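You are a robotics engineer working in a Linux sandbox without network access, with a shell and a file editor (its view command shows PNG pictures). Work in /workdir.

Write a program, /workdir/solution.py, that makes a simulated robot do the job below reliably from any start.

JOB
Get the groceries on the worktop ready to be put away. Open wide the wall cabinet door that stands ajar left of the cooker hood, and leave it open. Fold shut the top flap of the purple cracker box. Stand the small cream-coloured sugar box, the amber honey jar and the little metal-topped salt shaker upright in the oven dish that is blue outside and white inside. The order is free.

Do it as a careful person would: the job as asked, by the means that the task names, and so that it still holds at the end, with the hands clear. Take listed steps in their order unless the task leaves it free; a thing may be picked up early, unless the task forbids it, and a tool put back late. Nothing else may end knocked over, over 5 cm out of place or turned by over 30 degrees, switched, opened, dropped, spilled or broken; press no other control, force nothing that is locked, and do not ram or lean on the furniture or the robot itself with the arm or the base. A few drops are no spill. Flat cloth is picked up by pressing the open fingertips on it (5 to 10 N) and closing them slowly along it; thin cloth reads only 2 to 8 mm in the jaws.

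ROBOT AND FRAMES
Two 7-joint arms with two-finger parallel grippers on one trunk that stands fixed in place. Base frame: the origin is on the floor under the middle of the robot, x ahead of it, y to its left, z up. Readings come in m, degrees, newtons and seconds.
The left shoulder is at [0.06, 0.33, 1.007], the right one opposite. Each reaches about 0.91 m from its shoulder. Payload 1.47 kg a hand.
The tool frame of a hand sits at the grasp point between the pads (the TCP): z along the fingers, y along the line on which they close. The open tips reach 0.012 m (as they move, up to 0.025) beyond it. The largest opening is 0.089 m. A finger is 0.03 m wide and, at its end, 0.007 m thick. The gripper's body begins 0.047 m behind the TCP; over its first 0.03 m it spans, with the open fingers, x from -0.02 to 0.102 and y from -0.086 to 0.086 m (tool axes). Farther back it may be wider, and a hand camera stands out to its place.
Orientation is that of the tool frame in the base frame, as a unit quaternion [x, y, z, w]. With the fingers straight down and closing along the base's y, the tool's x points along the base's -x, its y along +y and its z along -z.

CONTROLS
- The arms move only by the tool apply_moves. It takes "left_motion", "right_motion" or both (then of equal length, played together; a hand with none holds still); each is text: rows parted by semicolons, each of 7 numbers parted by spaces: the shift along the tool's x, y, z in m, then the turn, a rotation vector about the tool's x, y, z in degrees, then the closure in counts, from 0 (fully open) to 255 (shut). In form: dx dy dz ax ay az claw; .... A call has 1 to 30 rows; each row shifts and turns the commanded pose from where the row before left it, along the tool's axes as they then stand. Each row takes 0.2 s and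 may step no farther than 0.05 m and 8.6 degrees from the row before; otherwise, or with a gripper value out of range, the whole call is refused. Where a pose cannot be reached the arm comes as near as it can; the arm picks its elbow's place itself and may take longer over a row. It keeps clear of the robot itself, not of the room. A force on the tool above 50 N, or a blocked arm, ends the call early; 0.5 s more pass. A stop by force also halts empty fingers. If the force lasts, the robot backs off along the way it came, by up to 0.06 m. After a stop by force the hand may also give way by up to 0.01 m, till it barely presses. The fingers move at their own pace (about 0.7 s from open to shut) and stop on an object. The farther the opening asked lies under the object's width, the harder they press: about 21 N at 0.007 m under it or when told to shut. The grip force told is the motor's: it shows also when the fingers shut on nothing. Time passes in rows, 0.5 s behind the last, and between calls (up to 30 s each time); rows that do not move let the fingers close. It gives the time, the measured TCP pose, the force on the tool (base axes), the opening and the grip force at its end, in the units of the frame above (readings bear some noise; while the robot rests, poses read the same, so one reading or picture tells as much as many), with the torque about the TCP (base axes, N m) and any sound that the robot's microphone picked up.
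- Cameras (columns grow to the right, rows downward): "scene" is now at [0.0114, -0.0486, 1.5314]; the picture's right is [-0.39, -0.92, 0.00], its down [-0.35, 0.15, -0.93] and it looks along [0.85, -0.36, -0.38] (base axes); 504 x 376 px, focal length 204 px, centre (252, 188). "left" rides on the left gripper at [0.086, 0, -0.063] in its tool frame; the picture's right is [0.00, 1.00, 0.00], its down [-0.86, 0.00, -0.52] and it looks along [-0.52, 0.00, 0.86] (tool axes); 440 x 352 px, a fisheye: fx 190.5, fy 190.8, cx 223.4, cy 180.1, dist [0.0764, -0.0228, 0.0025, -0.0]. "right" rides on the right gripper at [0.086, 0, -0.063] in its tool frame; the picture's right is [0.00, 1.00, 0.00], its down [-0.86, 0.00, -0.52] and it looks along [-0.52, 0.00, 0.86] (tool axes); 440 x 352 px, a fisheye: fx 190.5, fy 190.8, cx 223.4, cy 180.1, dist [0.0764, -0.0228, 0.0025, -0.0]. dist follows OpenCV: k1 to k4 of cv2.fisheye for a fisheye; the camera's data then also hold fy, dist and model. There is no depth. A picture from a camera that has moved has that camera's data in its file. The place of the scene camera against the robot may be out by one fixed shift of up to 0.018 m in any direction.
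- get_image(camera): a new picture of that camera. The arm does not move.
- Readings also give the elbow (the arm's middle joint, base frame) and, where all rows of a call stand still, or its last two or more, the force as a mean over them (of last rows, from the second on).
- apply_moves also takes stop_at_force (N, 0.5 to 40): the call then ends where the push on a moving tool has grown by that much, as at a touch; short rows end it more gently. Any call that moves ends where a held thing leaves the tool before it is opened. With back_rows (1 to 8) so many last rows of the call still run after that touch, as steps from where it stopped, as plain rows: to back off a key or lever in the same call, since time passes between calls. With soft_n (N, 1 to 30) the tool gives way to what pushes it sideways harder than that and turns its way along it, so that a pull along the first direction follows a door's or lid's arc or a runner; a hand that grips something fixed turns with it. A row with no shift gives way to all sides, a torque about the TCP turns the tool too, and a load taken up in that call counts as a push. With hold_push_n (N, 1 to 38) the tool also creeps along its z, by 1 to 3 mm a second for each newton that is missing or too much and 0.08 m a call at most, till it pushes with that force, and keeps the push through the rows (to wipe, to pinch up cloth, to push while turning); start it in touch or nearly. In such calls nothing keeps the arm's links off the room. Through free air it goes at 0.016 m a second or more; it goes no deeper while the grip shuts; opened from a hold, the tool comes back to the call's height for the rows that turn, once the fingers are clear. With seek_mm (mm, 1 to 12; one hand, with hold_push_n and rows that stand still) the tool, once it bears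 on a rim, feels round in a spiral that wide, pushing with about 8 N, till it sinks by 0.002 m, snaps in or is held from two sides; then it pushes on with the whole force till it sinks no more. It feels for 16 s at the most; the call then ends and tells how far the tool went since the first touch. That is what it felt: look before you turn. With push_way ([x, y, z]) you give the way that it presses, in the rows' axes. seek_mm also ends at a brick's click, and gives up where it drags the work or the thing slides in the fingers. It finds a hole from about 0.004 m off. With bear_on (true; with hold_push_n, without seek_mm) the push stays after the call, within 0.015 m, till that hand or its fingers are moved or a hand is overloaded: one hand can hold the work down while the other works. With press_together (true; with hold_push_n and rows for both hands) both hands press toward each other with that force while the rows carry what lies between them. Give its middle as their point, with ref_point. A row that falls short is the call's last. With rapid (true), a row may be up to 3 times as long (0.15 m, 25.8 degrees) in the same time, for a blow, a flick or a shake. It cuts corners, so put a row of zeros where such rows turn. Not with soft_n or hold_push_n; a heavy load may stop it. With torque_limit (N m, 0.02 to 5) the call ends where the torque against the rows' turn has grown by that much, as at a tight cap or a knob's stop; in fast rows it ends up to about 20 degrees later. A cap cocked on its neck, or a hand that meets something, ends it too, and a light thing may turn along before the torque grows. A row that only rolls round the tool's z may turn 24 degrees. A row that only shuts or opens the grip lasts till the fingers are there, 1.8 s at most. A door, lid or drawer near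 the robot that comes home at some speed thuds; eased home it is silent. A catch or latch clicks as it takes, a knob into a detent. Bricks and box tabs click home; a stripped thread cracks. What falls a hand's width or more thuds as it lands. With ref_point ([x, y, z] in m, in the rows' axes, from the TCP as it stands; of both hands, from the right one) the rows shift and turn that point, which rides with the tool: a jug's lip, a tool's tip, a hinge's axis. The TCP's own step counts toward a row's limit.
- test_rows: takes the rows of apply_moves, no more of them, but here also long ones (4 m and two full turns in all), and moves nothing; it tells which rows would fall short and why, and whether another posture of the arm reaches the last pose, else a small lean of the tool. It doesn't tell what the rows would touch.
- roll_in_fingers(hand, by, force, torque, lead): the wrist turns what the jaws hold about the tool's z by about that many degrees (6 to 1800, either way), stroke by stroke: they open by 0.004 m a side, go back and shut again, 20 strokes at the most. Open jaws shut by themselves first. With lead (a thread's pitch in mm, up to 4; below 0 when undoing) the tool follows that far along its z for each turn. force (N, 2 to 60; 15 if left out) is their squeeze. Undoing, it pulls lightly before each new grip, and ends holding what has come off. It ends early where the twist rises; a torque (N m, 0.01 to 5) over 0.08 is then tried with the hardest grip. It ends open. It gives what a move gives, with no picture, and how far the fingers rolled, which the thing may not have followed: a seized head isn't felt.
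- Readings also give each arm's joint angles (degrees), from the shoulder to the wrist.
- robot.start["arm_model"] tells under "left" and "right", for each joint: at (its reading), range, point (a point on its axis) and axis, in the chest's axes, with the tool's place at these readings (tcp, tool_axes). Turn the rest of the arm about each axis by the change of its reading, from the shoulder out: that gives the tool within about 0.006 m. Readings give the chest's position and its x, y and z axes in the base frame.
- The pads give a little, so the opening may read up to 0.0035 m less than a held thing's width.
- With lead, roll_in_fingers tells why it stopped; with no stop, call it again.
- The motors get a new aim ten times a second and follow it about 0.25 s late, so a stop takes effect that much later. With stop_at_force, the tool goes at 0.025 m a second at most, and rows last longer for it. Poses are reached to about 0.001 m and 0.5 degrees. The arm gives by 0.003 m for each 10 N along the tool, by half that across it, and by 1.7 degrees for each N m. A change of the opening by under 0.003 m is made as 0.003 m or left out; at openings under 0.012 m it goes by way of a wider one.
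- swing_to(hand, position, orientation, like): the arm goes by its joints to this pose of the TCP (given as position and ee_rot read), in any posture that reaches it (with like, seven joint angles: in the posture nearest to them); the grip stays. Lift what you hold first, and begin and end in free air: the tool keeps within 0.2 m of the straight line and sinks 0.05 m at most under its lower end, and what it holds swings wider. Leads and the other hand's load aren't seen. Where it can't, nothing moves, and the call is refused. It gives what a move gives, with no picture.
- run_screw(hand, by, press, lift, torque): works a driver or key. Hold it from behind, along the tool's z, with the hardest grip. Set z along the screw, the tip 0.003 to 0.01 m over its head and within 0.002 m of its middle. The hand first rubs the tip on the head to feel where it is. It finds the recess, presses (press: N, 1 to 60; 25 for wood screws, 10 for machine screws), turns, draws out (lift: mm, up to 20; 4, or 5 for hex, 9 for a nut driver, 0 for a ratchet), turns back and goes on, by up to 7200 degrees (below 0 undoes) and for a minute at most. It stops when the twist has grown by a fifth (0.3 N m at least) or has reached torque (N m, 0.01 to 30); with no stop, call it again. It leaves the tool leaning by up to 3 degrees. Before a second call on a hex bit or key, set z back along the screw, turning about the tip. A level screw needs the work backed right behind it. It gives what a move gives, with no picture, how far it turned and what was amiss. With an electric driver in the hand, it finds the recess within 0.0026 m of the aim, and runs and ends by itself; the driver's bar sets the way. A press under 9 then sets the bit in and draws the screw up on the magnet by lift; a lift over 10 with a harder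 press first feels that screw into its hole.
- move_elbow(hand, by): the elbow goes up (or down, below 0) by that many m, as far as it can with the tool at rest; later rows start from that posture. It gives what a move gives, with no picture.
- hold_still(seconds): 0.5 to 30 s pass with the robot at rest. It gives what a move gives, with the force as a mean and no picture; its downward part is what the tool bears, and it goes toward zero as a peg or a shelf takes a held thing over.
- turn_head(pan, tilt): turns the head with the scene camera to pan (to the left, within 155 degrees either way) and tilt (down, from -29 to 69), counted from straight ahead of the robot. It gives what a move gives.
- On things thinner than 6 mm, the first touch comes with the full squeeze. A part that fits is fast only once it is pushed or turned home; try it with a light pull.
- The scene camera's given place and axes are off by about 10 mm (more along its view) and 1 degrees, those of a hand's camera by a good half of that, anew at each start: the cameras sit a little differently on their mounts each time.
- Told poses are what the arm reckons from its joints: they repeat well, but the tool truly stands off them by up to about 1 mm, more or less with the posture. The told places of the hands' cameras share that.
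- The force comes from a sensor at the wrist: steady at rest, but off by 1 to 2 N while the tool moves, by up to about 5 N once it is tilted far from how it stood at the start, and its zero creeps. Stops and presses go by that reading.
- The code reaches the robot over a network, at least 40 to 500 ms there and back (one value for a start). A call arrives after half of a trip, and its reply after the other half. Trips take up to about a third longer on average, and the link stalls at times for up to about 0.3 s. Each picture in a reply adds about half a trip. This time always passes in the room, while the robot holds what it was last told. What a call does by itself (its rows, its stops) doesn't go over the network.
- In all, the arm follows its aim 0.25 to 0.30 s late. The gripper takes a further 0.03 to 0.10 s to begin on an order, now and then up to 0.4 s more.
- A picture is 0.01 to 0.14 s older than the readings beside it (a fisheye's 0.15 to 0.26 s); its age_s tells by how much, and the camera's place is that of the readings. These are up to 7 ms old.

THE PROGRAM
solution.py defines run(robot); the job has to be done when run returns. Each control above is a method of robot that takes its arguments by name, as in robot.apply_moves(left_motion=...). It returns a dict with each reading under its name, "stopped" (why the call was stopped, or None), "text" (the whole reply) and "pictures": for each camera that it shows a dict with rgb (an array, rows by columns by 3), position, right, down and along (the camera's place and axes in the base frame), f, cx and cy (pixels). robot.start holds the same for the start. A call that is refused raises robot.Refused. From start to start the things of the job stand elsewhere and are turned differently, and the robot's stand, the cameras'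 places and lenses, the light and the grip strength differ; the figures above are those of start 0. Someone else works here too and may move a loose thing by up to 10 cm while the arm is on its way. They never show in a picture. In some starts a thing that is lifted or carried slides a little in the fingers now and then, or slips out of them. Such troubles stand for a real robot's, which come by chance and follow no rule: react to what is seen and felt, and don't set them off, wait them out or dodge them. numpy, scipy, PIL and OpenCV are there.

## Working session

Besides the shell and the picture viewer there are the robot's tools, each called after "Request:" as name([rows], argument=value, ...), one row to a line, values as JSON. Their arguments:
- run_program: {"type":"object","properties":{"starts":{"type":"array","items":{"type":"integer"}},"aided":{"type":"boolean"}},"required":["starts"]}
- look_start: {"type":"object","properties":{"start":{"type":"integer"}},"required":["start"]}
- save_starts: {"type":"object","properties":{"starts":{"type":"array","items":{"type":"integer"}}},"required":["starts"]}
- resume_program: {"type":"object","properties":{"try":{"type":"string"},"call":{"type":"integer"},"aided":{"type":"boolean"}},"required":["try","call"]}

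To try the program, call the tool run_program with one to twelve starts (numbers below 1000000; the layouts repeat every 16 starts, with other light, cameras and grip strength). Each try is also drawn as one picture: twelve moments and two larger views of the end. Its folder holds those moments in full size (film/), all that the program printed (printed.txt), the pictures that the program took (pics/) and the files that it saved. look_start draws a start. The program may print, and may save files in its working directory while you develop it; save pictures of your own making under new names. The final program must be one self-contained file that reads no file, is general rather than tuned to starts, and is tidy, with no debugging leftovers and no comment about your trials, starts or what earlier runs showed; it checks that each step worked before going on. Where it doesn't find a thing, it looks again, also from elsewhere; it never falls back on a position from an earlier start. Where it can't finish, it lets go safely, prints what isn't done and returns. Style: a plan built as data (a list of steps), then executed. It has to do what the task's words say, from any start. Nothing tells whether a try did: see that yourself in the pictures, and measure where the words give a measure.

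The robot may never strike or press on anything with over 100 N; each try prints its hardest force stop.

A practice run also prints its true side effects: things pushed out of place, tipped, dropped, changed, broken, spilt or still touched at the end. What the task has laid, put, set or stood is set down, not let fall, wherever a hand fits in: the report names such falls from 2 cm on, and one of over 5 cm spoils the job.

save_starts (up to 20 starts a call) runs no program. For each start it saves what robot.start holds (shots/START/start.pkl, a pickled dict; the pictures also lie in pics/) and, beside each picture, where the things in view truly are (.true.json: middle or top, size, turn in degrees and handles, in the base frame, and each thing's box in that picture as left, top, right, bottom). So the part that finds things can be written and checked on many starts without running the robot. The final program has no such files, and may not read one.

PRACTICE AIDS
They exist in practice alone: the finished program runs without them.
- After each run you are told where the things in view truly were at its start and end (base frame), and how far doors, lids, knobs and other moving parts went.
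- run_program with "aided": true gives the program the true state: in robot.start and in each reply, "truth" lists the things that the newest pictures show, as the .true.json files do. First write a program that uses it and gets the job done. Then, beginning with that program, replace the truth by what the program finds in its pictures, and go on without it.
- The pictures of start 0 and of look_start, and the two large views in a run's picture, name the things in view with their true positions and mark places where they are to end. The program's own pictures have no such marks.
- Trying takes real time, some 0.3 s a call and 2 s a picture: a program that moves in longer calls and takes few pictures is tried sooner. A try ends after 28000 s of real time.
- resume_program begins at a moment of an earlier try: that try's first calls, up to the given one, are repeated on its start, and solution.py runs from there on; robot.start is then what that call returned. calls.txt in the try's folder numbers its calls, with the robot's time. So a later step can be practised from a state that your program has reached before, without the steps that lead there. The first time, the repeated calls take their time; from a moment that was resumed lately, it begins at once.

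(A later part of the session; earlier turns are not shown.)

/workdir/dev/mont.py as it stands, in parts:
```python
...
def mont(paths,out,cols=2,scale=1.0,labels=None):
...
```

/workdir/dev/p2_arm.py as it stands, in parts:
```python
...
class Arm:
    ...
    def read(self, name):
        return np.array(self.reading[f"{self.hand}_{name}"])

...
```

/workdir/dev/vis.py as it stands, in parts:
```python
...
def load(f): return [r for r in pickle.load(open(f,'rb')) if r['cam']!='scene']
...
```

```bash
cd /workdir/dev; cat p3_planning.py p4a_views.py vis.py
```

```text
# -------------------------------------------------------------------- planning

LEAST_GAP, EASY_GAP = 0.005, 0.035
STAND_OFF = 0.09            # from where a grasp is looked at and approached
RELEASE = 0.018             # how much wider than a thing the fingers open to let it go
OVER_RIM = 0.080            # height above the worktop at which a thing enters the dish
HOPELESS = 100.0            # the cost of what cannot be done


def risk(gaps):
    """The cost of passing something that closely."""
    return np.where(gaps > LEAST_GAP, np.exp(-np.abs(gaps) / 0.007), HOPELESS)


def strain(joints):
    """The cost of postures with a twisted upper arm, forearm or wrist."""
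    return 0.02 * ((np.degrees(joints[..., [2, 4, 6]]) / [70, 70, 120]) ** 4).sum(axis=-1)


def detours(arm, start, goal):
    """Batches of ways from the start to the goal, each more roundabout than the last."""
    def around(pose, other):
        inward = unit((arm.shoulder - where(pose)) * [1, 1, 0])
        offsets = np.array([0 * Z, 0.04 * Z, 0.09 * Z, 0.15 * Z, -0.09 * pose[:3, 2],
                            0.08 * Z + 0.12 * inward, 0.19 * Z + 0.08 * inward,
                            -0.07 * Z + 0.06 * inward])
        bearing = heading_of(-inward)
        swung = about(arm.shoulder, bearing - heading_of(where(other) - arm.shoulder)) @ other
        squared = about(where(pose), bearing - hand_heading(pose)) @ pose
        return np.concatenate([shift(offsets) @ pose, [swung, squared, shift(0.08 * Z) @ squared]])

    yield [goal]
    first, last = around(start, goal), around(goal, start)
    i, j = grid(range(len(first)), range(len(last)))
    yield [first[i], last[j], goal]
    chance = np.random.default_rng(0)
    for spread in (0.5, 1.0):
        count = 120
        middle = between(start, goal, 0.5)
        offsets = chance.uniform([-0.2, -0.25, -0.1], [0.15, 0.25, 0.25], (count, 3))
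        headings, leans = chance.uniform(-90, 90, count), chance.uniform(-40, 40, count)
        vias = (shift(spread * offsets) @ about(where(middle), spread * headings)
                @ middle @ turn(Y, spread * leans))
        yield [chance.choice(first, count), vias, chance.choice(last, count), goal]


def find_route(arm, goal, on_tool, solids, start=None, joints=None):
    """A short way to the goal that keeps well clear of the solids and leaves the
    arm untwisted, or None."""
    start = arm.pose if start is None else start
    joints = arm.joints if joints is None else joints
    least = min(LEAST_GAP, arm.gaps(joints[None], on_tool, solids)[0] - 0.001)
    best, lowest = None, np.inf
    for ways, good_enough in zip(detours(arm, start, goal), (0.05, 0.4, 1.0, np.inf)):
        ways = np.stack(np.broadcast_arrays(start[None], *ways))
        postures, able = arm.rehearse(ways[1:], joints)
        gaps = arm.gaps(postures, on_tool, solids)
        tools = where(arm.links(postures.reshape(-1, 7))[:, 6] @ arm.tool)
        strides = np.linalg.norm(np.diff(tools.reshape(*gaps.shape, 3), axis=0), axis=-1)
        crowding = np.maximum(1 - gaps[1:] / EASY_GAP, 0) ** 2
        costs = ((strides * (1 + 40 * crowding)).sum(axis=0) + 8 * strain(postures[-1])
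                 - np.linalg.norm(where(goal) - where(start)))
        costs[~able | (gaps.min(axis=0) < least)] = np.inf
        if costs.min() < lowest:
            best, lowest = ways[:, np.argmin(costs)], costs.min()
        if lowest < good_enough:
            break
    return None if best is None else [pose for pose, before in zip(best[1:], best)
                                      if not np.allclose(pose, before)]


def grasps(name):
    """The tool poses, in a thing's own frame, that hold it well, and their tilts."""
    length, _, height, radius = SHAPES[name]
    if radius:
        heading, tilt = grid(np.arange(0, 360, 15), (20, 35, 45, 55, 65))
        top, short = 0.85 * radius, 0.004
    else:
        heading, tilt = grid((0, 180), (-15, 0, 10, 20, 30, 40, 50, 60, 70))
        top, short = length / 2, 0.012 * np.clip(tilt / 30, -1, 1)
    sin, cos = np.abs(np.sin(np.radians(tilt))), np.cos(np.radians(tilt))
    depth = np.minimum((0.042 - (top - np.abs(short)) * sin) / cos, 0.036)
    return turn(Z, heading) @ tool_pose(vector(-short, 0, height / 2 - depth), 0, tilt), tilt


def in_dish(kitchen, name):
    """Whether the thing stands upright on the dish's floor."""
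    pose = np.linalg.inv(kitchen.things[DISH]) @ kitchen.things[name]
    return pose[2, 2] > 0.98 and bool(np.all(np.abs(where(pose)[:2]) < DISH_ROOM))


def above(place, name):
    """From where a thing is lowered to its place."""
    return shift(Z * (WORKTOP + OVER_RIM + SHAPES[name][2] / 2 - place[..., 2, 3:])) @ place


@dataclass
class Pickups:
    """The grasps by which a thing can be taken where it is."""
    holds: np.ndarray
    tilts: np.ndarray
    costs: np.ndarray
    hindrance: dict         # the further cost while another thing still stands in its place

    def best(self, tilt, others):
        """The cost and the grasp that is best at that tilt, with those others still there."""
        costs = self.costs + sum(self.hindrance[other] for other in others)
        pick = np.argmin(np.where(self.tilts == tilt, costs, np.inf))
        return costs[pick], self.holds[pick]


def pickups(arm, kitchen, name, others):
    holds, tilts = grasps(name)
    tools = kitchen.things[name] @ holds
    hand = hand_balls(FULL_OPENING)
    before = tools @ shift(-STAND_OFF * Z)
    postures, able = arm.rehearse([before, tools, shift(0.04 * Z) @ tools], arm.posture(before))
    worktop, *fixed = kitchen.solids(without=[name, *others])
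    costs = (risk(arm.gaps(postures, hand, fixed).min(axis=0))
             + risk(arm.gaps(postures, hand, [worktop]).min(axis=0) + 0.003) / 4
             + risk(arm.spare_reach(tools) + 0.012) + strain(postures[-1])
             + HOPELESS * ~(able & (np.abs(tools[:, 2, 1]) < 0.14)))
    hindrance = {other: risk(arm.gaps(postures, hand, [kitchen.solid(other)]).min(axis=0))
                 for other in others}
    return Pickups(holds, tilts, costs, hindrance)


@dataclass
class Setdowns:
    """The poses in which a thing can be set down, each with the tool's pose and tilt."""
    poses: np.ndarray
    tools: np.ndarray
    tilts: np.ndarray
    costs: np.ndarray


def setdowns(arm, kitchen, name, others, taking, spots, floor):
    """For each of the spots, the best few ways to set the thing down there."""
    tilts, kinds = np.unique(taking.tilts, return_index=True)
    spot, kind, aside = grid(range(len(spots)), range(len(kinds)), np.arange(-60, 61, 15))
    holds = taking.holds[kinds][kind]
    yaw = heading_of(spots[spot] - arm.shoulder) + aside - hand_heading(holds)
    poses = standing(name, spots[spot, 0], spots[spot, 1], yaw, floor)
    tools, hovers = poses @ holds, above(poses, name) @ holds
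    hand = hand_balls(SHAPES[name][1] + RELEASE)
    solids = kitchen.solids(without=[name, *others])
    body = carried(shift(Z * 0.02) @ poses, skin(name))
    beside = [solid for solid in solids if solid.top > DISH_FLOOR + 0.01]
    costs = (risk(clearance(carried(tools, hand), solids))
             + risk(clearance(body, beside) - 0.004) + risk(arm.spare_reach(hovers) + 0.012)
             + 0.02 * (aside / 45) ** 2 + 0.02 * ((tilts[kind] - 35) / 25) ** 2)
    promise = costs + np.array([taking.best(tilt, [])[0] for tilt in tilts])[kind]
    ranks = np.argsort(promise.reshape(len(spots), -1), axis=1).argsort(axis=1).ravel()
    some = np.argsort(ranks + 10 * np.minimum(promise, 5))[:150]
    postures, able = arm.rehearse([hovers[some], tools[some], tools[some] @ shift(-STAND_OFF * Z)],
                                  arm.posture(hovers[some]))
    costs = (costs[some] + strain(postures[0]) + HOPELESS * ~able
             + risk(arm.gaps(postures, hand, solids).min(axis=0)))
    return Setdowns(poses[some], tools[some], tilts[kind][some], costs)


def spots_in_dish(kitchen):
    return apply(kitchen.things[DISH],
                 vector(*grid(np.linspace(-0.096, 0.096, 13), np.linspace(-0.06, 0.06, 9)), 0))


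@dataclass
class Transfer:
    """Which thing is taken by which grasp, and where it is set down."""
    name: str
    grasp: np.ndarray
    place: np.ndarray
    cost: float


def plan_transfers(arm, kitchen, names, spots, floor, held=None):
    """The order, grasps and places that leave the widest gaps all round. If a grasp is
    held, it is that of the first of the names, which then comes first."""
    taking, setting = {}, {}
    for name in names:
        others = [other for other in names if other != name]
        if held is not None and name == names[0]:
            taking[name] = Pickups(held[None], np.array([35]), np.zeros(1), dict.fromkeys(others, 0))
        else:
            taking[name] = pickups(arm, kitchen, name, others)
        setting[name] = setdowns(arm, kitchen, name, others, taking[name], spots, floor)

    def crowding(earlier, later):
        balls = np.hstack([carried(setting[later].poses, skin(later)),
                           carried(setting[later].tools, hand_balls(SHAPES[later][1] + RELEASE))])
        return np.array([risk(clearance(balls, [Solid(pose, *SHAPES[earlier])]) - 0.002)
                         for pose in setting[earlier].poses], np.float32)

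    def alone(name, waiting):
        ways = setting[name]
        picks = {tilt: taking[name].best(tilt, waiting)[0] for tilt in set(ways.tilts)}
        hand = carried(ways.tools, hand_balls(SHAPES[name][1] + RELEASE))
        return (ways.costs + [picks[tilt] for tilt in ways.tilts]
                + sum(risk(clearance(hand, [kitchen.solid(other)])) for other in waiting))

    orders = [order for order in itertools.permutations(names) if held is None or order[0] == names[0]]
    pairs = {pair: crowding(*pair)
             for pair in {pair for order in orders for pair in itertools.combinations(order, 2)}}
    plans = []
    for order in orders:
        axes = set(range(len(order)))
        costs = [alone(name, order[i + 1:]) for i, name in enumerate(order)]
        total = np.float32(0)
        for i, name in enumerate(order):
            cost = np.expand_dims(costs[i].astype(np.float32), tuple(axes - {i}))
            for j in range(i):
                cost = cost + np.expand_dims(pairs[order[j], name], tuple(axes - {i, j}))
            total = total + np.minimum(cost, HOPELESS) * np.float32(0.8 ** i)
        picks = np.unravel_index(np.argmin(total), total.shape)
        transfers = []
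        for i, (name, pick) in enumerate(zip(order, picks)):
            grasp = taking[name].best(setting[name].tilts[pick], order[i + 1:])[1]
            cost = costs[i][pick] + sum(pairs[order[j], name][picks[j], pick] for j in range(i))
            transfers.append(Transfer(name, grasp, setting[name].tools[pick] @ np.linalg.inv(grasp), cost))
        plans.append((total[picks], transfers))
    return min(plans, key=lambda plan: plan[0])[1]


def plan_door_push(arm, kitchen):
    """Shut fingers reach behind the door's free edge and swing it round. Returns the tool's
    pose as a function of the door's angle, the fingertips' depth behind the door's outer
    face and the way they are drawn back."""
    def pushing(lag, lean, tilt):
        def pose(angle, behind=0.028, back=0.0):
            slant = lean + lag * (angle - kitchen.door_angle)
            depth = behind - 0.04 * np.sin(np.radians(np.minimum(slant, 0)))
            tips = tool_pose(vector(depth, DOOR_WIDTH - 0.04, 0.035), -90 - slant, tilt)
            return kitchen.door(angle) @ tips @ shift(-(fingertip(0) + back) * Z)
        return pose

    choices = grid((0.0, 0.3, 0.6, 0.8, 1.0), (-20, -10, 0), (88, 96, 104))
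    pose, start = pushing(*choices), kitchen.door_angle
    before = pose(start, 0.06, 0.08)
    arc = [pose(angle) for angle in np.linspace(start, DOOR_STOP + 6, 8)]
    postures, able = arm.rehearse([before, pose(start, 0.06), *arc, pose(90, 0.05, 0.06)],
                                  arm.posture(before))
    gaps = arm.gaps(postures, hand_balls(0), kitchen.solids(without=["door"])).min(axis=0)
    spare = np.min([arm.spare_reach(tools) for tools in arc], axis=0)
    costs = (risk(gaps) + risk(spare) + strain(postures).max(axis=0) + HOPELESS * ~able
             + 0.02 * (choices[1] / 10) ** 2)
    if costs.min() >= HOPELESS:
        raise Setback("the door is out of reach")
    return pushing(*np.transpose(choices)[np.argmin(costs)])


# -------------------------------------------------------------------- pictures

def sample(image, pixels):
    """The image's values at the pixels (..., 2); zero outside it."""
    flat = np.clip(pixels, -9, 9999).reshape(-1, 2).astype(np.float32)
    rows = np.resize(flat, (-(-len(flat) // 1024), 1024, 2))
    values = cv2.remap(image, rows, None, cv2.INTER_LINEAR).reshape(-1, *image.shape[2:])
    return values[:len(flat)].reshape(pixels.shape[:-1] + image.shape[2:])


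class View:
    """A picture from a hand camera. The mount is the camera's true pose against the told one."""

    def __init__(self, picture, tool, opening, mount):
        self.rgb = np.asarray(picture["rgb"], np.float32)
        self.told = shift(picture["position"])
        axes = np.column_stack([picture["right"], picture["down"], picture["along"]])
        self.told[:3, :3] = Rotation.from_matrix(axes).as_matrix()
        self.focal = np.array([picture["f"], picture["fy"]])
        self.centre = np.array([picture["cx"], picture["cy"]])
        self.lens = [*picture["dist"][::-1], 1]
        self.tool, self.opening, self.mount = tool, opening, mount

    @property
    def pose(self):
        return self.told @ self.mount

    def project(self, points):
        local = (points - where(self.pose)) @ self.pose[:3, :3]
        aside = np.maximum(np.hypot(local[..., 0], local[..., 1]), 1e-9)
        angle = np.minimum(np.arctan2(aside, local[..., 2]), 1.7)
        radius = angle * np.polyval(self.lens, angle ** 2)
        return local[..., :2] * (radius / aside)[..., None] * self.focal + self.centre

    def free(self):
        """Which pixels show the room, not the hand or the lens' dark rim."""
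        rows, columns = np.indices(self.rgb.shape[:2])
        palm = self.project(apply(self.tool, np.array([[0.024, 0, -0.047]])))[0, 1]
        inside = (np.hypot(columns - self.centre[0], rows - self.centre[1]) < 212) & (rows < palm)
        hand = np.zeros(inside.shape, np.uint8)
        for *centre, radius in carried(self.tool, hand_balls(self.opening)):
            local = (centre - where(self.pose)) @ self.pose[:3, :3]
            if local[2] > 0.02:
                size = self.focal[0] * (radius + 0.003) / np.linalg.norm(local)
                cv2.circle(hand, self.project(np.array(centre)).astype(int).tolist(), int(size), 1, -1)
        return inside & (hand == 0)


def wood_grain(view, spots):
    """The worktop's pattern at the spots as the view shows it, and where it is bare wood."""
    pixels = view.project(spots)
    red, green, blue = np.moveaxis(np.log(sample(view.rgb, pixels) + 8), -1, 0)
    wood = (red - green > 0.25) & (green - blue > 0.25) & (sample(np.float32(view.free()), pixels) == 1)
    wood &= np.linalg.norm(spots - where(view.pose), axis=-1) < 0.75
    weight = np.float32(wood)
    light = (red + green) * weight

    def smooth(image, size):
        return cv2.GaussianBlur(image, (0, 0), size) / (cv2.GaussianBlur(weight, (0, 0), size) + 1e-3)

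    grain = (smooth(light, 1.2) - smooth(light, 9)) * weight
    return np.uint8(np.clip(128 + 300 * grain, 0, 255)), cv2.erode(np.uint8(wood), np.ones((21, 21)))


def calibrate(views):
    """Finds how a camera truly sits on its mount: the worktop's grain has to lie in
    the same place in all of its views."""
    xs, ys = np.arange(0.25, 1.05, 0.002), np.arange(-0.9, 0.9, 0.002)
    spots = vector(xs[None], ys[:, None], WORKTOP)

    def mount_of(numbers):
        return shift(numbers[:3] * 0.006) @ turn(numbers[3:] * 0.6)

    def misfit(numbers):
        poses = np.array([view.told for view in views])[seen_by] @ mount_of(numbers)
        rays = np.einsum("...ab,...b->...a", poses[..., :3, :3], sights)
        hits = where(poses) + rays * (WORKTOP - poses[..., 2, 3:]) / rays[..., 2:]
        return np.append((hits[:, 0] - hits[:, 1])[:, :2] / 0.001, numbers)

    numbers = np.zeros(6)
    for window in (41, 25):
        grains = [wood_grain(view, spots) for view in views]
        seen_by, sights = [], []
        for pair in itertools.combinations(range(len(views)), 2):
            (first, first_bare), (second, second_bare) = (grains[index] for index in pair)
            marks = cv2.goodFeaturesToTrack(first, 60, 0.05, 12, mask=first_bare & second_bare, blockSize=11)
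            if marks is None:
                continue
            flow = dict(winSize=(window, window), maxLevel=2)
            found = cv2.calcOpticalFlowPyrLK(first, second, marks, None, **flow)[0]
            back = cv2.calcOpticalFlowPyrLK(second, first, found, None, **flow)[0]
            matches = np.hstack([marks, found])[np.linalg.norm(back - marks, axis=-1)[:, 0] < 0.5]
            places = vector(xs[0] + 0.002 * matches[..., 0], ys[0] + 0.002 * matches[..., 1], WORKTOP)
            sights += list(np.stack([apply(np.linalg.inv(views[index].pose), places[:, side])
                                     for side, index in enumerate(pair)], axis=1))
            seen_by += [pair] * len(places)
        if len(sights) < 20:
            break
        seen_by, sights = np.array(seen_by), np.array(sights)
        numbers = least_squares(misfit, numbers, loss="soft_l1").x
        numbers = least_squares(misfit, numbers, loss="cauchy").x
        for view in views:
            view.mount = mount_of(numbers)
        DEBUG.append((len(sights), np.median(np.abs(misfit(numbers))), numbers * ([6] * 3 + [0.6] * 3)))
    return mount_of(numbers)
import pickle, glob, sys, time, numpy as np
from PIL import Image
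sys.path.insert(0,'/workdir/dev'); from mont import mont
DEBUG=[]
for part in ('p1_geometry','p2_arm','p3_planning','p4a_views','p4b_finding'):
    try: src=open(f'/workdir/dev/{part}.py').read()
    except FileNotFoundError: continue
    exec(compile(src,part,'exec'))
np.set_printoptions(precision=2,suppress=True,linewidth=200)
def load(f): return [r for r in pickle.load(open(f,'rb')) if r['cam']!='scene']
def mk(r,mount=np.eye(4)): return View(r['pic'],r['tool'],r['opening'],mount)
```

```bash
cd /workdir/dev; cat p5_steps_aided.py; cat build.sh fakeall.sh
```

```text
# ----------------------------------------------------------------- aided steps
import pickle, time
np.set_printoptions(precision=4, suppress=True, linewidth=200)
DOOR = 'middle wall cabinet right door'
SURVEY = {
    "right": [((0.42, -0.52, 1.24), -12, 58), ((0.56, -0.33, 1.22), 0, 66), ((0.48, -0.14, 1.27), 28, 52)],
    "left": [((0.36, 0.36, 1.28), -10, 52), ((0.42, 0.16, 1.29), -35, 58), ((0.50, 0.42, 1.28), -25, 62)],
}
DOOR_LOOKS = [((0.42, -0.22, 1.34), -15, 118), ((0.38, -0.38, 1.35), -15, 122), ((0.38, -0.55, 1.35), -10, 122)]

DO_DOOR = True
class Job:
    def __init__(self, robot):
        self.robot, self.kitchen = robot, Kitchen()
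        self.arms = {h: Arm(robot, h) for h in ("left", "right")}
        self.record = []
        self.take_truth(robot.start)
        for h in ("left", "right", "scene"):
            self.record.append(dict(tag='start', cam=h, pic=robot.start['pictures'][h], truth=robot.start['truth'], tool=self.arms[h].pose if h != 'scene' else None, opening=0.089))

    def take_truth(self, reply):
        for t in reply["truth"]:
            n = t["name"]
            if n in SHAPES:
                old = self.kitchen.things.get(n)
                p = standing(n, *t["centre"][:2], t["yaw"] + (90 if n == CRACKERS else 0), t["foot_top_z"][0])
                if old is not None and np.linalg.norm(where(old) - where(p)) > 0.004 or t['tilt'] > 3:
                    print('   truth moved', n, where(old), '->', t['centre'], t['yaw'], 'tilt', t['tilt'])
                self.kitchen.things[n] = p
            elif n == DOOR:
                self.kitchen.cabinet, self.kitchen.door_angle = shift(t["pivot"]), t["now"]
            elif n == "cracker box flap":
                self.kitchen.flap_angle = t["now"]

    def look(self, arm, tag):
        r = self.robot.get_image(camera=arm.hand)
        self.take_truth(r)
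        for t in r['truth']:
            if t['name'] == 'sugar box flap' and t['now'] > 0.5: print('   sugar flap', tag, t['now'])
        self.record.append(dict(tag=tag, cam=arm.hand, pic=r['pictures'].get(arm.hand), truth=r['truth'], tool=arm.pose, opening=arm.opening))

    def go(self, arm, goal, on_tool=None, without=(), stride=0.035):
        on_tool = hand_balls(arm.opening) if on_tool is None else on_tool
        if (goal[2, 2] > 0.34) != (arm.pose[2, 2] > 0.34):
            rests = [tool_pose([0.48, arm.shoulder[1], 1.26], 0, 58), tool_pose([0.42, arm.shoulder[1], 1.34], 0, 116)]
            self.go(arm, rests[int(arm.pose[2, 2] > 0.34)]); arm.relax()
            arm.move(rests[int(goal[2, 2] > 0.34)], stride=stride)
        way = find_route(arm, goal, on_tool, self.kitchen.solids(without))
        if way is None:
            raise Setback("no clear way")
        arm.move(*way, stride=stride)

    def home(self, arm):
        self.go(arm, tool_pose([0.50, arm.shoulder[1], 1.26], 0, 58))
        q = arm.joints; t = arm.reading['t']; arm.relax()
        if abs(arm.joints[[2,4]]).max() > 0.8: print('WRIST', np.degrees(q).round(), arm.read('joint angles'))
        self.look(arm, 'home')

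    def survey(self):
        for hand, side in (("right", -1), ("left", 1)):
            arm = self.arms[hand]
            arm.move(tool_pose([0.33, 0.33 * side, 1.24], 0, 0) @ turn(Z, 120 * side),
                     tool_pose([0.36, 0.33 * side, 1.27], 0, 25) @ turn(Z, 50 * side), stride=0.04)
            for look in SURVEY[hand]:
                arm.move(tool_pose(*look), stride=0.04)
                self.look(arm, 'survey')
            if hand == 'right':
                for look in DOOR_LOOKS:
                    self.go(arm, tool_pose(*look), stride=0.04)
                    self.look(arm, 'door')
                self.home(arm)

    def fold(self):
        arm = self.arms["left"]
        arm.grip(0)
        def poses():
            box = self.kitchen.things[CRACKERS] @ shift([0.032, 0, 0.1055])
            hand = tool_pose([0, 0, 0], 0, 35) @ shift([0.015, 0, -0.025])
            return lambda a, up=0: box @ shift(0.046 * vector(-np.cos(np.radians(a)), 0, np.sin(np.radians(a))) + Z * up) @ hand
        self.go(arm, poses()(60, 0.09)); self.look(arm, 'flap')
        at = poses()
        arm.move(at(100, 0.04), at(100, 0.004), *[at(a, 0.004) for a in (80, 60, 40, 20, 8)], stride=0.006)
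        print('flap touch', arm.move(at(0, -0.012), stride=0.0015, feel=4), where(arm.pose) - where(at(0)), arm.read('ft_force'))
        arm.move(at(0, 0.03), at(60, 0.09), stride=0.015); self.look(arm, 'flap shut')
        self.go(arm, tool_pose([0.36, 0.33, 1.28], -20, 55)); self.look(arm, 'flap shut')

    def stand(self, name, transfer):
        arm, k = self.arms["right"], self.kitchen
        grasp = transfer.grasp; planned = k.things[DISH]
        for _ in range(4):
            before = k.things[name]
            self.go(arm, before @ grasp @ shift(-(STAND_OFF) * Z)); self.look(arm, 'pre ' + name)
            if np.linalg.norm(where(before) - where(k.things[name])) < 0.01:
                arm.move(before @ grasp @ shift(-0.045 * Z), stride=0.015); self.look(arm, 'near ' + name)
            if np.linalg.norm(where(before) - where(k.things[name])) < 0.01:
                break
            arm.move(before @ grasp @ shift(-STAND_OFF * Z))
            raise Setback('moved')
        tool = k.things[name] @ grasp
        if arm.move(tool, stride=0.005, feel=6): raise Setback('touch')
        self.look(arm, 'at ' + name)
        arm.grip(0); print('  grip', arm.opening, arm.read('grasp_force'), arm.read('ft_force'))
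        self.look(arm, 'grip ' + name)
        arm.move(shift(0.02 * Z) @ tool, stride=0.007); print('  lifted', arm.opening, arm.read('ft_force'), arm.read('moment'))
        self.look(arm, 'lift ' + name)
        held = np.vstack([hand_balls(arm.opening), carried(np.linalg.inv(grasp), skin(name))])
        for _ in range(3):
            dish = k.things[DISH]
            if np.linalg.norm(where(dish) - where(planned)) > 0.005:
                rest = [n for n in GROCERIES if n != name and not in_dish(k, n)]
                transfer = plan_transfers(arm, k, [name] + rest, spots_in_dish(k), DISH_FLOOR, grasp)[0]; planned = dish
            place = transfer.place
            self.go(arm, above(place, name) @ grasp, held, [name], stride=0.018)
            print('  carried', arm.opening, arm.read('ft_force'), arm.read('moment'))
            self.look(arm, 'over ' + name)
            if np.linalg.norm(where(dish) - where(k.things[DISH])) < 0.005: break
        t = arm.move(shift(0.03 * Z) @ place @ grasp, stride=0.005, feel=5) or arm.move(shift(-0.012 * Z) @ place @ grasp, stride=0.002, feel=3.5)
        print('  down', t, where(arm.pose) - where(place @ grasp), arm.read('ft_force'))
        arm.grip(SHAPES[name][1] + RELEASE); print('  open', arm.opening)
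        arm.move(arm.pose @ shift(-STAND_OFF * Z), stride=0.012)
        self.look(arm, 'after ' + name)
        arm.grip(FULL_OPENING)

    def door(self):
        arm, k = self.arms["right"], self.kitchen
        arm.grip(0)
        at = plan_door_push(arm, k); a0 = k.door_angle
        self.go(arm, at(a0, 0.06, 0.08)); self.look(arm, 'door near'); q0 = arm.read('joint angles').round()
        arm.move(at(a0, 0.06), stride=0.01)
        t = arm.move(*[at(a) for a in np.linspace(a0, 90, 12)], stride=0.005, feel=8)
        print('DOOR', t, arm.move(*[at(a) for a in (95, 100, 105)], stride=0.002, feel=4), arm.read('ft_force'), q0, arm.read('joint angles').round(), heading_of(at(a0)[:3,2]).round(), heading_of(at(100)[:3,2]).round(), np.degrees(np.arccos(-at(a0)[2,2])).round())
        arm.move(at(90, 0.05), at(90, 0.05, 0.06), stride=0.015); k.door_angle = 100; self.look(arm, 'door open')
        for look in DOOR_LOOKS[1::-1]:
            self.go(arm, tool_pose(*look)); self.look(arm, 'door open')
        arm.grip(FULL_OPENING)
        self.home(arm)
        for look in SURVEY['right'][2:]:
            self.go(arm, tool_pose(*look)); self.look(arm, 'end')

def run(robot):
    import sys
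    if type(robot).__name__ != 'Fake': sys.stdout = open('log.txt', 'w', buffering=1)
    job = Job(robot); k = job.kitchen; arm = job.arms['right']
    try:
        job.survey()
        job.fold()
        for _ in range(5):
            left = [n for n in GROCERIES if not in_dish(k, n)]
            job.home(arm)
            if not left: break
            t0 = time.time(); plan = plan_transfers(arm, k, left, spots_in_dish(k), DISH_FLOOR)
            for tr in plan[:1]:
                tool = k.things[tr.name] @ tr.grasp; put = tr.place @ tr.grasp
                print('PLAN %.1fs %s cost %.3f tilt %.0f heading %.0f -> %.0f at' % (time.time() - t0, tr.name, tr.cost, np.degrees(np.arccos(-tool[2, 2])), heading_of(np.cross(Z, tool[:3, 1])), heading_of(np.cross(Z, put[:3, 1]))), where(np.linalg.inv(k.things[DISH]) @ tr.place)[:2])
            tr = plan[0]; n = tr.name
            try:
                job.stand(n, tr)
            except Setback as e:
                print('SETBACK', e, arm.reading['text'][-300:]); job.look(arm, 'setback')
                if 'moved' not in str(e):
                    job.robot.hold_still(seconds=2); job.look(arm, 'setback'); arm.grip(FULL_OPENING); job.look(arm, 'setback')
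                    job.go(arm, tool_pose(*SURVEY['right'][1])); job.look(arm, 'setback')
                    if max(t.get('tilt', 0) for t in job.record[-1]['truth']) > 10: break
        if DO_DOOR: job.door()
    finally:
        pickle.dump(job.record, open('record.pkl', 'wb'))
cd /workdir; cat dev/p1_geometry.py dev/p2_arm.py dev/p3_planning.py dev/p5_steps_aided.py > solution.py
cd /workdir; export OMP_NUM_THREADS=1 OPENBLAS_NUM_THREADS=1
(python3 dev/fake.py 0 1 2 3 4 5 6 7 > /tmp/f1.txt 2>&1 & python3 dev/fake.py 8 9 10 11 12 13 14 15 > /tmp/f2.txt 2>&1; wait); cat /tmp/f1.txt /tmp/f2.txt | grep -e ==== -e DOOR -e SETB -e FA -e WRIST -e Error | sed 's/DOOR False False .0 0 0.//; s/\. / /g; s/  */ /g' | tr '\n' ' ' | sed 's/=====/\n/g'
```

```bash
cd /workdir/dev; cat mont.py fake.py; cat /tmp/c.py | head -80; ls /workdir/runs; python3 - <<'E'
import pickle
r=pickle.load(open('/workdir/runs/009_start7/record.pkl','rb'))
print([(i,x['tag'],x['cam']) for i,x in enumerate(r)])
for t in r[3]['truth']: print({k:v for k,v in t.items()})
E
```

```text
import sys
from PIL import Image, ImageDraw
def mont(paths,out,cols=2,scale=1.0,labels=None):
    ims=[Image.open(p).convert('RGB') if isinstance(p,str) else p for p in paths]
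    w=int(max(i.width for i in ims)*scale);h=int(max(i.height for i in ims)*scale)
    rows=(len(ims)+cols-1)//cols
    M=Image.new('RGB',(w*cols,h*rows))
    for k,i in enumerate(ims):
        j=i.resize((int(i.width*scale),int(i.height*scale)),Image.LANCZOS)
        if labels: ImageDraw.Draw(j).text((3,3),str(labels[k]),fill=(255,0,0))
        M.paste(j,((k%cols)*w,(k//cols)*h))
    M.save(out)
if __name__=='__main__':
    mont(sys.argv[4:],sys.argv[1],int(sys.argv[2]),float(sys.argv[3]),[p[-28:] for p in sys.argv[4:]])
"""Kinematic stand-in for the robot, with true places, for trying the planner."""
import pickle, json, sys, numpy as np, os
sys.path.insert(0,'/workdir')
import solution as S
def layout(s):
    d={}
    for c in('scene','left','right'):
        for t in json.load(open(f'/workdir/shots/{s}/pics/000_{c}.true.json'))['things']: d[t['name']]=t
    return d
class Fake:
    class Refused(Exception): pass
    def __init__(s,things):
        s.start=pickle.load(open('/workdir/shots/0/start.pkl','rb')); s.T=things; s.start['truth']=list(things.values())
        s.arm={h:S.Arm(s,h) for h in('left','right')}; s.q={h:a.rest[None].copy() for h,a in s.arm.items()}
        s.cmd={h:a.tool.copy() for h,a in s.arm.items()}; s.open={'left':0.089,'right':0.089}; s.held=None; s.t=0; s.mingap=1
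    def reply(s,stopped=None):
        r={'stopped':stopped,'text':'','truth':list(s.T.values()),'pictures':{},'t':s.t}
        for h,a in s.arm.items():
            p=(a.links(s.q[h])[:,6]@a.tool)[0]
            r.update({h+'_position':p[:3,3],h+'_ee_rot':S.Rotation.from_matrix(p[:3,:3]).as_quat(),h+'_joint angles':np.degrees(s.q[h][0]),h+'_opening':s.open[h],h+'_grasp_force':0,h+'_ft_force':[0,0,0],h+'_moment':[0,0,0]})
        return r
    def get_image(s,camera): return s.reply()
    def move_elbow(s,hand,by):
        a=s.arm[hand]; q=s.q[hand]
        ez=lambda q:S.apply(a.links(q)[:,2],a.points[3:4])[:,0,2]
        for _ in range(60):
            links=a.links(q)[0]; tool=links[6]@a.tool
            ax=np.einsum('jab,jb->ja',links[:,:3,:3],a.axes); pt=np.einsum('jab,jb->ja',links[:,:3,:3],a.points)+links[:,:3,3]
            n=np.linalg.svd(np.concatenate([np.cross(ax,tool[:3,3]-pt),ax],1).T)[2][-1]*0.04
            c,ok=a._follow(np.vstack([q+n,q-n]),np.stack([s.cmd[hand]]*2)); z=np.where(ok,ez(c),-1)
            if z.max()<ez(q)[0]+2e-4: break
            q=c[z.argmax()][None]
        s.q[hand]=q; s.t+=1.5; return s.reply()
    def hold_still(s,seconds): return s.reply()
    def apply_moves(s,stop_at_force=None,**kw):
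        (k,txt),=kw.items(); h=k.split('_')[0]; a=s.arm[h]
        rows=[list(map(float,r.split())) for r in txt.split(';')]; assert len(rows)<=30
        for r in rows:
            assert np.linalg.norm(r[:3])<=0.05 and np.linalg.norm(r[3:6])<=8.6
            s.t+=0.2; new=s.cmd[h]@S.shift(r[:3])@S.turn(np.array(r[3:6]))
            q,ok=a._follow(s.q[h],new[None])
            if not ok[0]:
                S.REACH+=0.008; q,ok=a._follow(q,new[None]); q,ok=a._follow(q,new[None]); S.REACH-=0.008
            if not ok[0]: print('   FAKE: falls short',np.degrees(s.q[h][0]).round(),np.degrees(q[0]).round(),new[:3,3],new[:3,2]); return s.reply()
            s.q[h]=q; s.cmd[h]=new; w=0.089*(1-r[6]/255)
            if h=='right' and new[2,3]>1.47 and new[0,3]<s.T[S.DOOR]['pivot'][0]-0.2 and new[1,3]<s.T[S.DOOR]['pivot'][1]+0.05: s.T[S.DOOR]=dict(s.T[S.DOOR],now=100)
            if h=='right':
                if s.held is None and w<0.01:
                    for n in S.GROCERIES:
                        t=s.T[n]
                        if np.linalg.norm(np.array(t['centre'][:2])-new[:2,3])<0.02 and new[2,3]<t['foot_top_z'][1]:
                            s.held=(n,np.linalg.inv(new)@S.standing(n,*t['centre'][:2],t['yaw'],t['foot_top_z'][0]))
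                if s.held:
                    n,g=s.held; p=new@g; hh=S.SHAPES[n][2]/2
                    s.T[n]=dict(s.T[n],centre=list(p[:3,3]),yaw=float(S.heading_of(p[:3,0])),foot_top_z=[p[2,3]-hh,p[2,3]+hh])
                    if w>S.SHAPES[n][1]: s.held=None
                    else:
                        w=S.SHAPES[n][1]; s.open[h]=w
                        if stop_at_force and p[2,3]-hh<S.DISH_FLOOR and (new[:3,:3]@r[:3])[2]<0: return s.reply('force')
            s.open[h]=w
        return s.reply()
if __name__=='__main__':
    os.chdir('/tmp')
    for st in sys.argv[1:]:
        print('=====',st)
        try: S.run(Fake(layout(int(st))))
        except S.Setback as e: print('FAILED',e)
exec(open('/workdir/dev/vis.py').read())
M=pickle.load(open('/workdir/dev/mounts.pkl','rb'))
def tpose(t): return standing(t['name'],*t['centre'][:2],t['yaw']+(90 if t['name']==CRACKERS else 0),t['foot_top_z'][0])
def rect(o,u,v,n):
    a,b=grid(np.linspace(0,1,8),np.linspace(0,1,8)); return np.array(o)+a[:,None]*np.array(u)+b[:,None]*np.array(v), np.tile(n,(64,1))
def cyl(r,z0,z1,a0=0,a1=360):
    a,z=grid(np.radians(np.linspace(a0,a1,24)),np.linspace(z0,z1,4)); n=vector(np.cos(a),np.sin(a),0); return r*n+z[:,None]*Z,n
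def disc(r,z):
    a,q=grid(np.linspace(0,6.28,12),np.sqrt(np.linspace(.05,1,5))*r); return vector(q*np.cos(a),q*np.sin(a),z),np.tile(Z,(60,1))
PA={'dish floor':(DISH,rect([-.13,-.09,.03],[.26,0,0],[0,.18,0],Z)),'dish handle':(DISH,rect([.156,-.04,.056],[.012,0,0],[0,.08,0],Z)),'dish side':(DISH,rect([-.1,-.108,.012],[.2,0,0],[0,0,.035],-Y)),
 'lid':(HONEY,disc(.027,.099)),'honey':(HONEY,cyl(.035,.02,.075,15,150)),'label':(HONEY,cyl(.035,.015,.052,190,345)),
 'cap':(SALT,disc(.014,.086)),'salt':(SALT,cyl(.019,.012,.055)),
 'sugar top':(SUGAR,rect([-.04,-.016,.171],[.08,0,0],[0,.032,0],Z)),'sugar upper':(SUGAR,rect([-.028,.0195,.09],[.066,0,0],[0,0,.068],Y)),'sugar lower':(SUGAR,rect([-.04,.0195,.015],[.08,0,0],[0,0,.068],Y)),
 'sugar +x':(SUGAR,rect([.045,-.015,.015],[0,.03,0],[0,0,.15],X)),'sugar -x':(SUGAR,rect([-.045,-.015,.015],[0,.03,0],[0,0,.15],-X)),
 'crackers':(CRACKERS,rect([-.032,-.07,.01],[0,.14,0],[0,0,.19],-X)),'wood':(None,rect([.5,-.65,.915],[.38,0,0],[0,1.1,0],Z))}
D={k:[] for k in PA}
for f in sorted(glob.glob('/workdir/runs/00[89]*/record.pkl')):
    for rec in load(f):
        if rec['tag'].split()[0] not in('survey','home','pre','near','flap','start'): continue
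        v=mk(rec,M[f,rec['cam']]); free=np.float32(v.free()); T={t['name']:tpose(t) for t in rec['truth'] if t['name'] in SHAPES and t['tilt']<3}
        L=np.log(v.rgb+8); w=(L[...,0]-L[...,1]>.25)&(L[...,1]-L[...,2]>.25)&(free>0); wood=np.median(L[w],0)
        for k,(name,(P,N)) in PA.items():
            if name and name not in T: continue
            F=shift(-Z*0) if name is None else T[name]@shift(-Z*SHAPES[name][2]/2)
            p=apply(F,P); n=N@F[:3,:3].T; d=where(v.pose)-p; ok=((unit(d)*n).sum(1)>.35)&(np.linalg.norm(d,axis=1)<.65)
            px=v.project(p); ok&=sample(free,px)==1
            ray=p[:,None]+d[:,None]*np.linspace(0,1,50)[:,None]
            for o in T:
                if o!=name and not(o==DISH and name==DISH): ok&=Solid(T[o],*SHAPES[o]).distance(ray).min(1)>.004
            if ok.any(): D[k].append(np.column_stack([sample(L,px[ok]),np.tile(wood,(ok.sum(),1)),np.full(ok.sum(),int(f.split('start')[1].split('/')[0]))]))
D={k:np.vstack(v) for k,v in D.items()}; pickle.dump(D,open('/tmp/D.pkl','wb'))
A=np.array([[1,-1,0],[0,1,-1],[1/3,1/3,1/3]]).T
import cv2
tiles=[]
for k,d in D.items():
    raw=d[:,:3]@A; rel=(d[:,:3]-d[:,3:6])@A
    ms=lambda F:np.array([np.median(F[d[:,6]==s],0) for s in np.unique(d[:,6])]).std(0)
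    print('%-12s'%k,len(d),'raw',np.median(raw,0),raw.std(0),ms(raw),'rel',np.median(rel,0),rel.std(0),ms(rel))
    im=np.full((250,320,3),235,np.uint8); i=np.random.permutation(len(d))[:3000]
    for g in np.arange(-1,2,.5): cv2.line(im,(int(130+g*100),0),(int(130+g*100),250),(200,200,255) if g else (0,0,255)); cv2.line(im,(0,int(150-g*75)),(320,int(150-g*75)),(200,200,255) if g else (0,0,255))
    for a,c in zip(raw[i],np.exp(d[i,:3])-8): cv2.circle(im,(int(130+a[0]*100),int(150-a[1]*75)),1,(c*0.85).tolist(),-1)
    tiles.append(Image.fromarray(im))
mont(tiles,'/workdir/dev/m1.png',5,1,list(D))
002_start1
003_start7
004_start7
005_start9
006_start4
006_start5
007_start7
008_start0
008_start1
008_start2
008_start3
009_start11
009_start14
009_start4
009_start5
009_start7
009_start9
[(0, 'start', 'left'), (1, 'start', 'right'), (2, 'start', 'scene'), (3, 'survey', 'right'), (4, 'survey', 'right'), (5, 'survey', 'right'), (6, 'door', 'right'), (7, 'door', 'right'), (8, 'door', 'right'), (9, 'home', 'right'), (10, 'survey', 'left'), (11, 'survey', 'left'), (12, 'survey', 'left'), (13, 'flap', 'left'), (14, 'flap shut', 'left'), (15, 'flap shut', 'left'), (16, 'home', 'right'), (17, 'pre salt shaker', 'right'), (18, 'near salt shaker', 'right'), (19, 'at salt shaker', 'right'), (20, 'grip salt shaker', 'right'), (21, 'lift salt shaker', 'right'), (22, 'over salt shaker', 'right'), (23, 'after salt shaker', 'right'), (24, 'home', 'right'), (25, 'pre honey jar', 'right'), (26, 'near honey jar', 'right'), (27, 'at honey jar', 'right'), (28, 'grip honey jar', 'right'), (29, 'lift honey jar', 'right'), (30, 'over honey jar', 'right'), (31, 'after honey jar', 'right'), (32, 'home', 'right'), (33, 'pre sugar box', 'right'), (34, 'near sugar box', 'right'), (35, 'at sugar box', 'right'),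 (36, 'grip sugar box', 'right'), (37, 'lift sugar box', 'right'), (38, 'over sugar box', 'right'), (39, 'after sugar box', 'right'), (40, 'home', 'right'), (41, 'door near', 'right'), (42, 'door open', 'right'), (43, 'door open', 'right'), (44, 'door open', 'right'), (45, 'home', 'right'), (46, 'end', 'right')]
{'name': 'middle wall cabinet right door', 'centre': [0.678, -0.489, 1.846], 'handles': [[0.569, -0.382, 1.59]], 'moves': 'turns', 'axis': [0.0, 0.0, 1.0], 'pivot': [0.763, -0.656, 1.467], 'now': 29.0, 'shut_open': [0.0, 100.0]}
{'name': 'cracker box flap', 'centre': [0.662, 0.29, 1.158], 'handles': [[0.649, 0.29, 1.183]], 'moves': 'turns', 'axis': [0.0, 1.0, 0.0], 'pivot': [0.682, 0.29, 1.127], 'now': 59.9, 'shut_open': [0.0, 190.0]}
{'name': 'sugar box', 'centre': [0.661, -0.401, 1.0], 'size': [0.09, 0.039, 0.171], 'yaw': -22.0, 'tilt': 0, 'foot_top_z': [0.915, 1.086]}
{'name': 'oven dish', 'centre': [0.623, 0.062, 0.945], 'size': [0.35, 0.22, 0.06], 'yaw': -2.0, 'tilt': 0, 'foot_top_z': [0.915, 0.975], 'handles': [[0.456, 0.068, 0.971], [0.79, 0.056, 0.971]]}
{'name': 'honey jar', 'centre': [0.579, -0.199, 0.963], 'size': [0.07, 0.07, 0.096], 'yaw': -88.0, 'tilt': 0, 'foot_top_z': [0.915, 1.011]}
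{'name': 'salt shaker', 'centre': [0.909, -0.336, 0.959], 'size': [0.042, 0.042, 0.088], 'yaw': 166.0, 'tilt': 0, 'foot_top_z': [0.915, 1.003]}
{'name': 'sugar box flap', 'centre': [0.66, -0.405, 1.085], 'handles': [[0.653, -0.42, 1.087]], 'moves': 'turns', 'axis': [-0.92, 0.38, 0.0], 'pivot': [0.668, -0.383, 1.087], 'now': -0.0, 'shut_open': [0.0, 190.0]}
{'name': 'front left burner knob', 'centre': [0.463, -0.733, 0.933], 'handles': [[0.462, -0.733, 0.938]], 'moves': 'turns', 'axis': [0.18, 0.0, -0.98], 'pivot': [0.465, -0.733, 0.92], 'now': 0.0, 'shut_open': [0.0, 160.0]}
{'name': 'cracker sleeve', 'centre': [0.65, 0.324, 1.019], 'size': [0.053, 0.053, 0.201], 'yaw': -90.0, 'tilt': 0, 'foot_top_z': [0.919, 1.12]}
{'name': 'cracker box', 'centre': [0.65, 0.29, 1.02], 'size': [0.15, 0.064, 0.211], 'yaw': -90.0, 'tilt': 0, 'foot_top_z': [0.915, 1.126]}
{'name': 'cracker sleeve', 'centre': [0.65, 0.256, 1.019], 'size': [0.053, 0.053, 0.201], 'yaw': -70.0, 'tilt': 0, 'foot_top_z': [0.919, 1.12]}
{'name': 'back left burner knob', 'centre': [0.463, -0.812, 0.933], 'handles': [[0.462, -0.812, 0.938]], 'moves': 'turns', 'axis': [0.18, 0.0, -0.98], 'pivot': [0.465, -0.812, 0.92], 'now': 0.0, 'shut_open': [0.0, 160.0]}
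{'name': 'lid', 'centre': [0.579, -0.199, 1.007], 'size': [0.06, 0.059, 0.014], 'yaw': -88.0, 'tilt': 0, 'foot_top_z': [1.0, 1.014]}
```

```bash
cd /workdir/dev; cat > /tmp/show.py <<'E'
exec(open('/workdir/dev/vis.py').read())
f=glob.glob(f'/workdir/runs/{sys.argv[1]}/record.pkl')[0]
R=pickle.load(open(f,'rb')); idx=[int(a) for a in sys.argv[4:]]
mont([Image.fromarray(np.uint8(R[i]['pic']['rgb'])) for i in idx],'/workdir/dev/m1.png',int(sys.argv[2]),float(sys.argv[3]),[f"{i} {R[i]['tag']}" for i in idx])
E
python3 /tmp/show.py 009_start7 4 1 3 4 5 10 11 12 13 14 17 18 22 23
```

```text
(no output)
```

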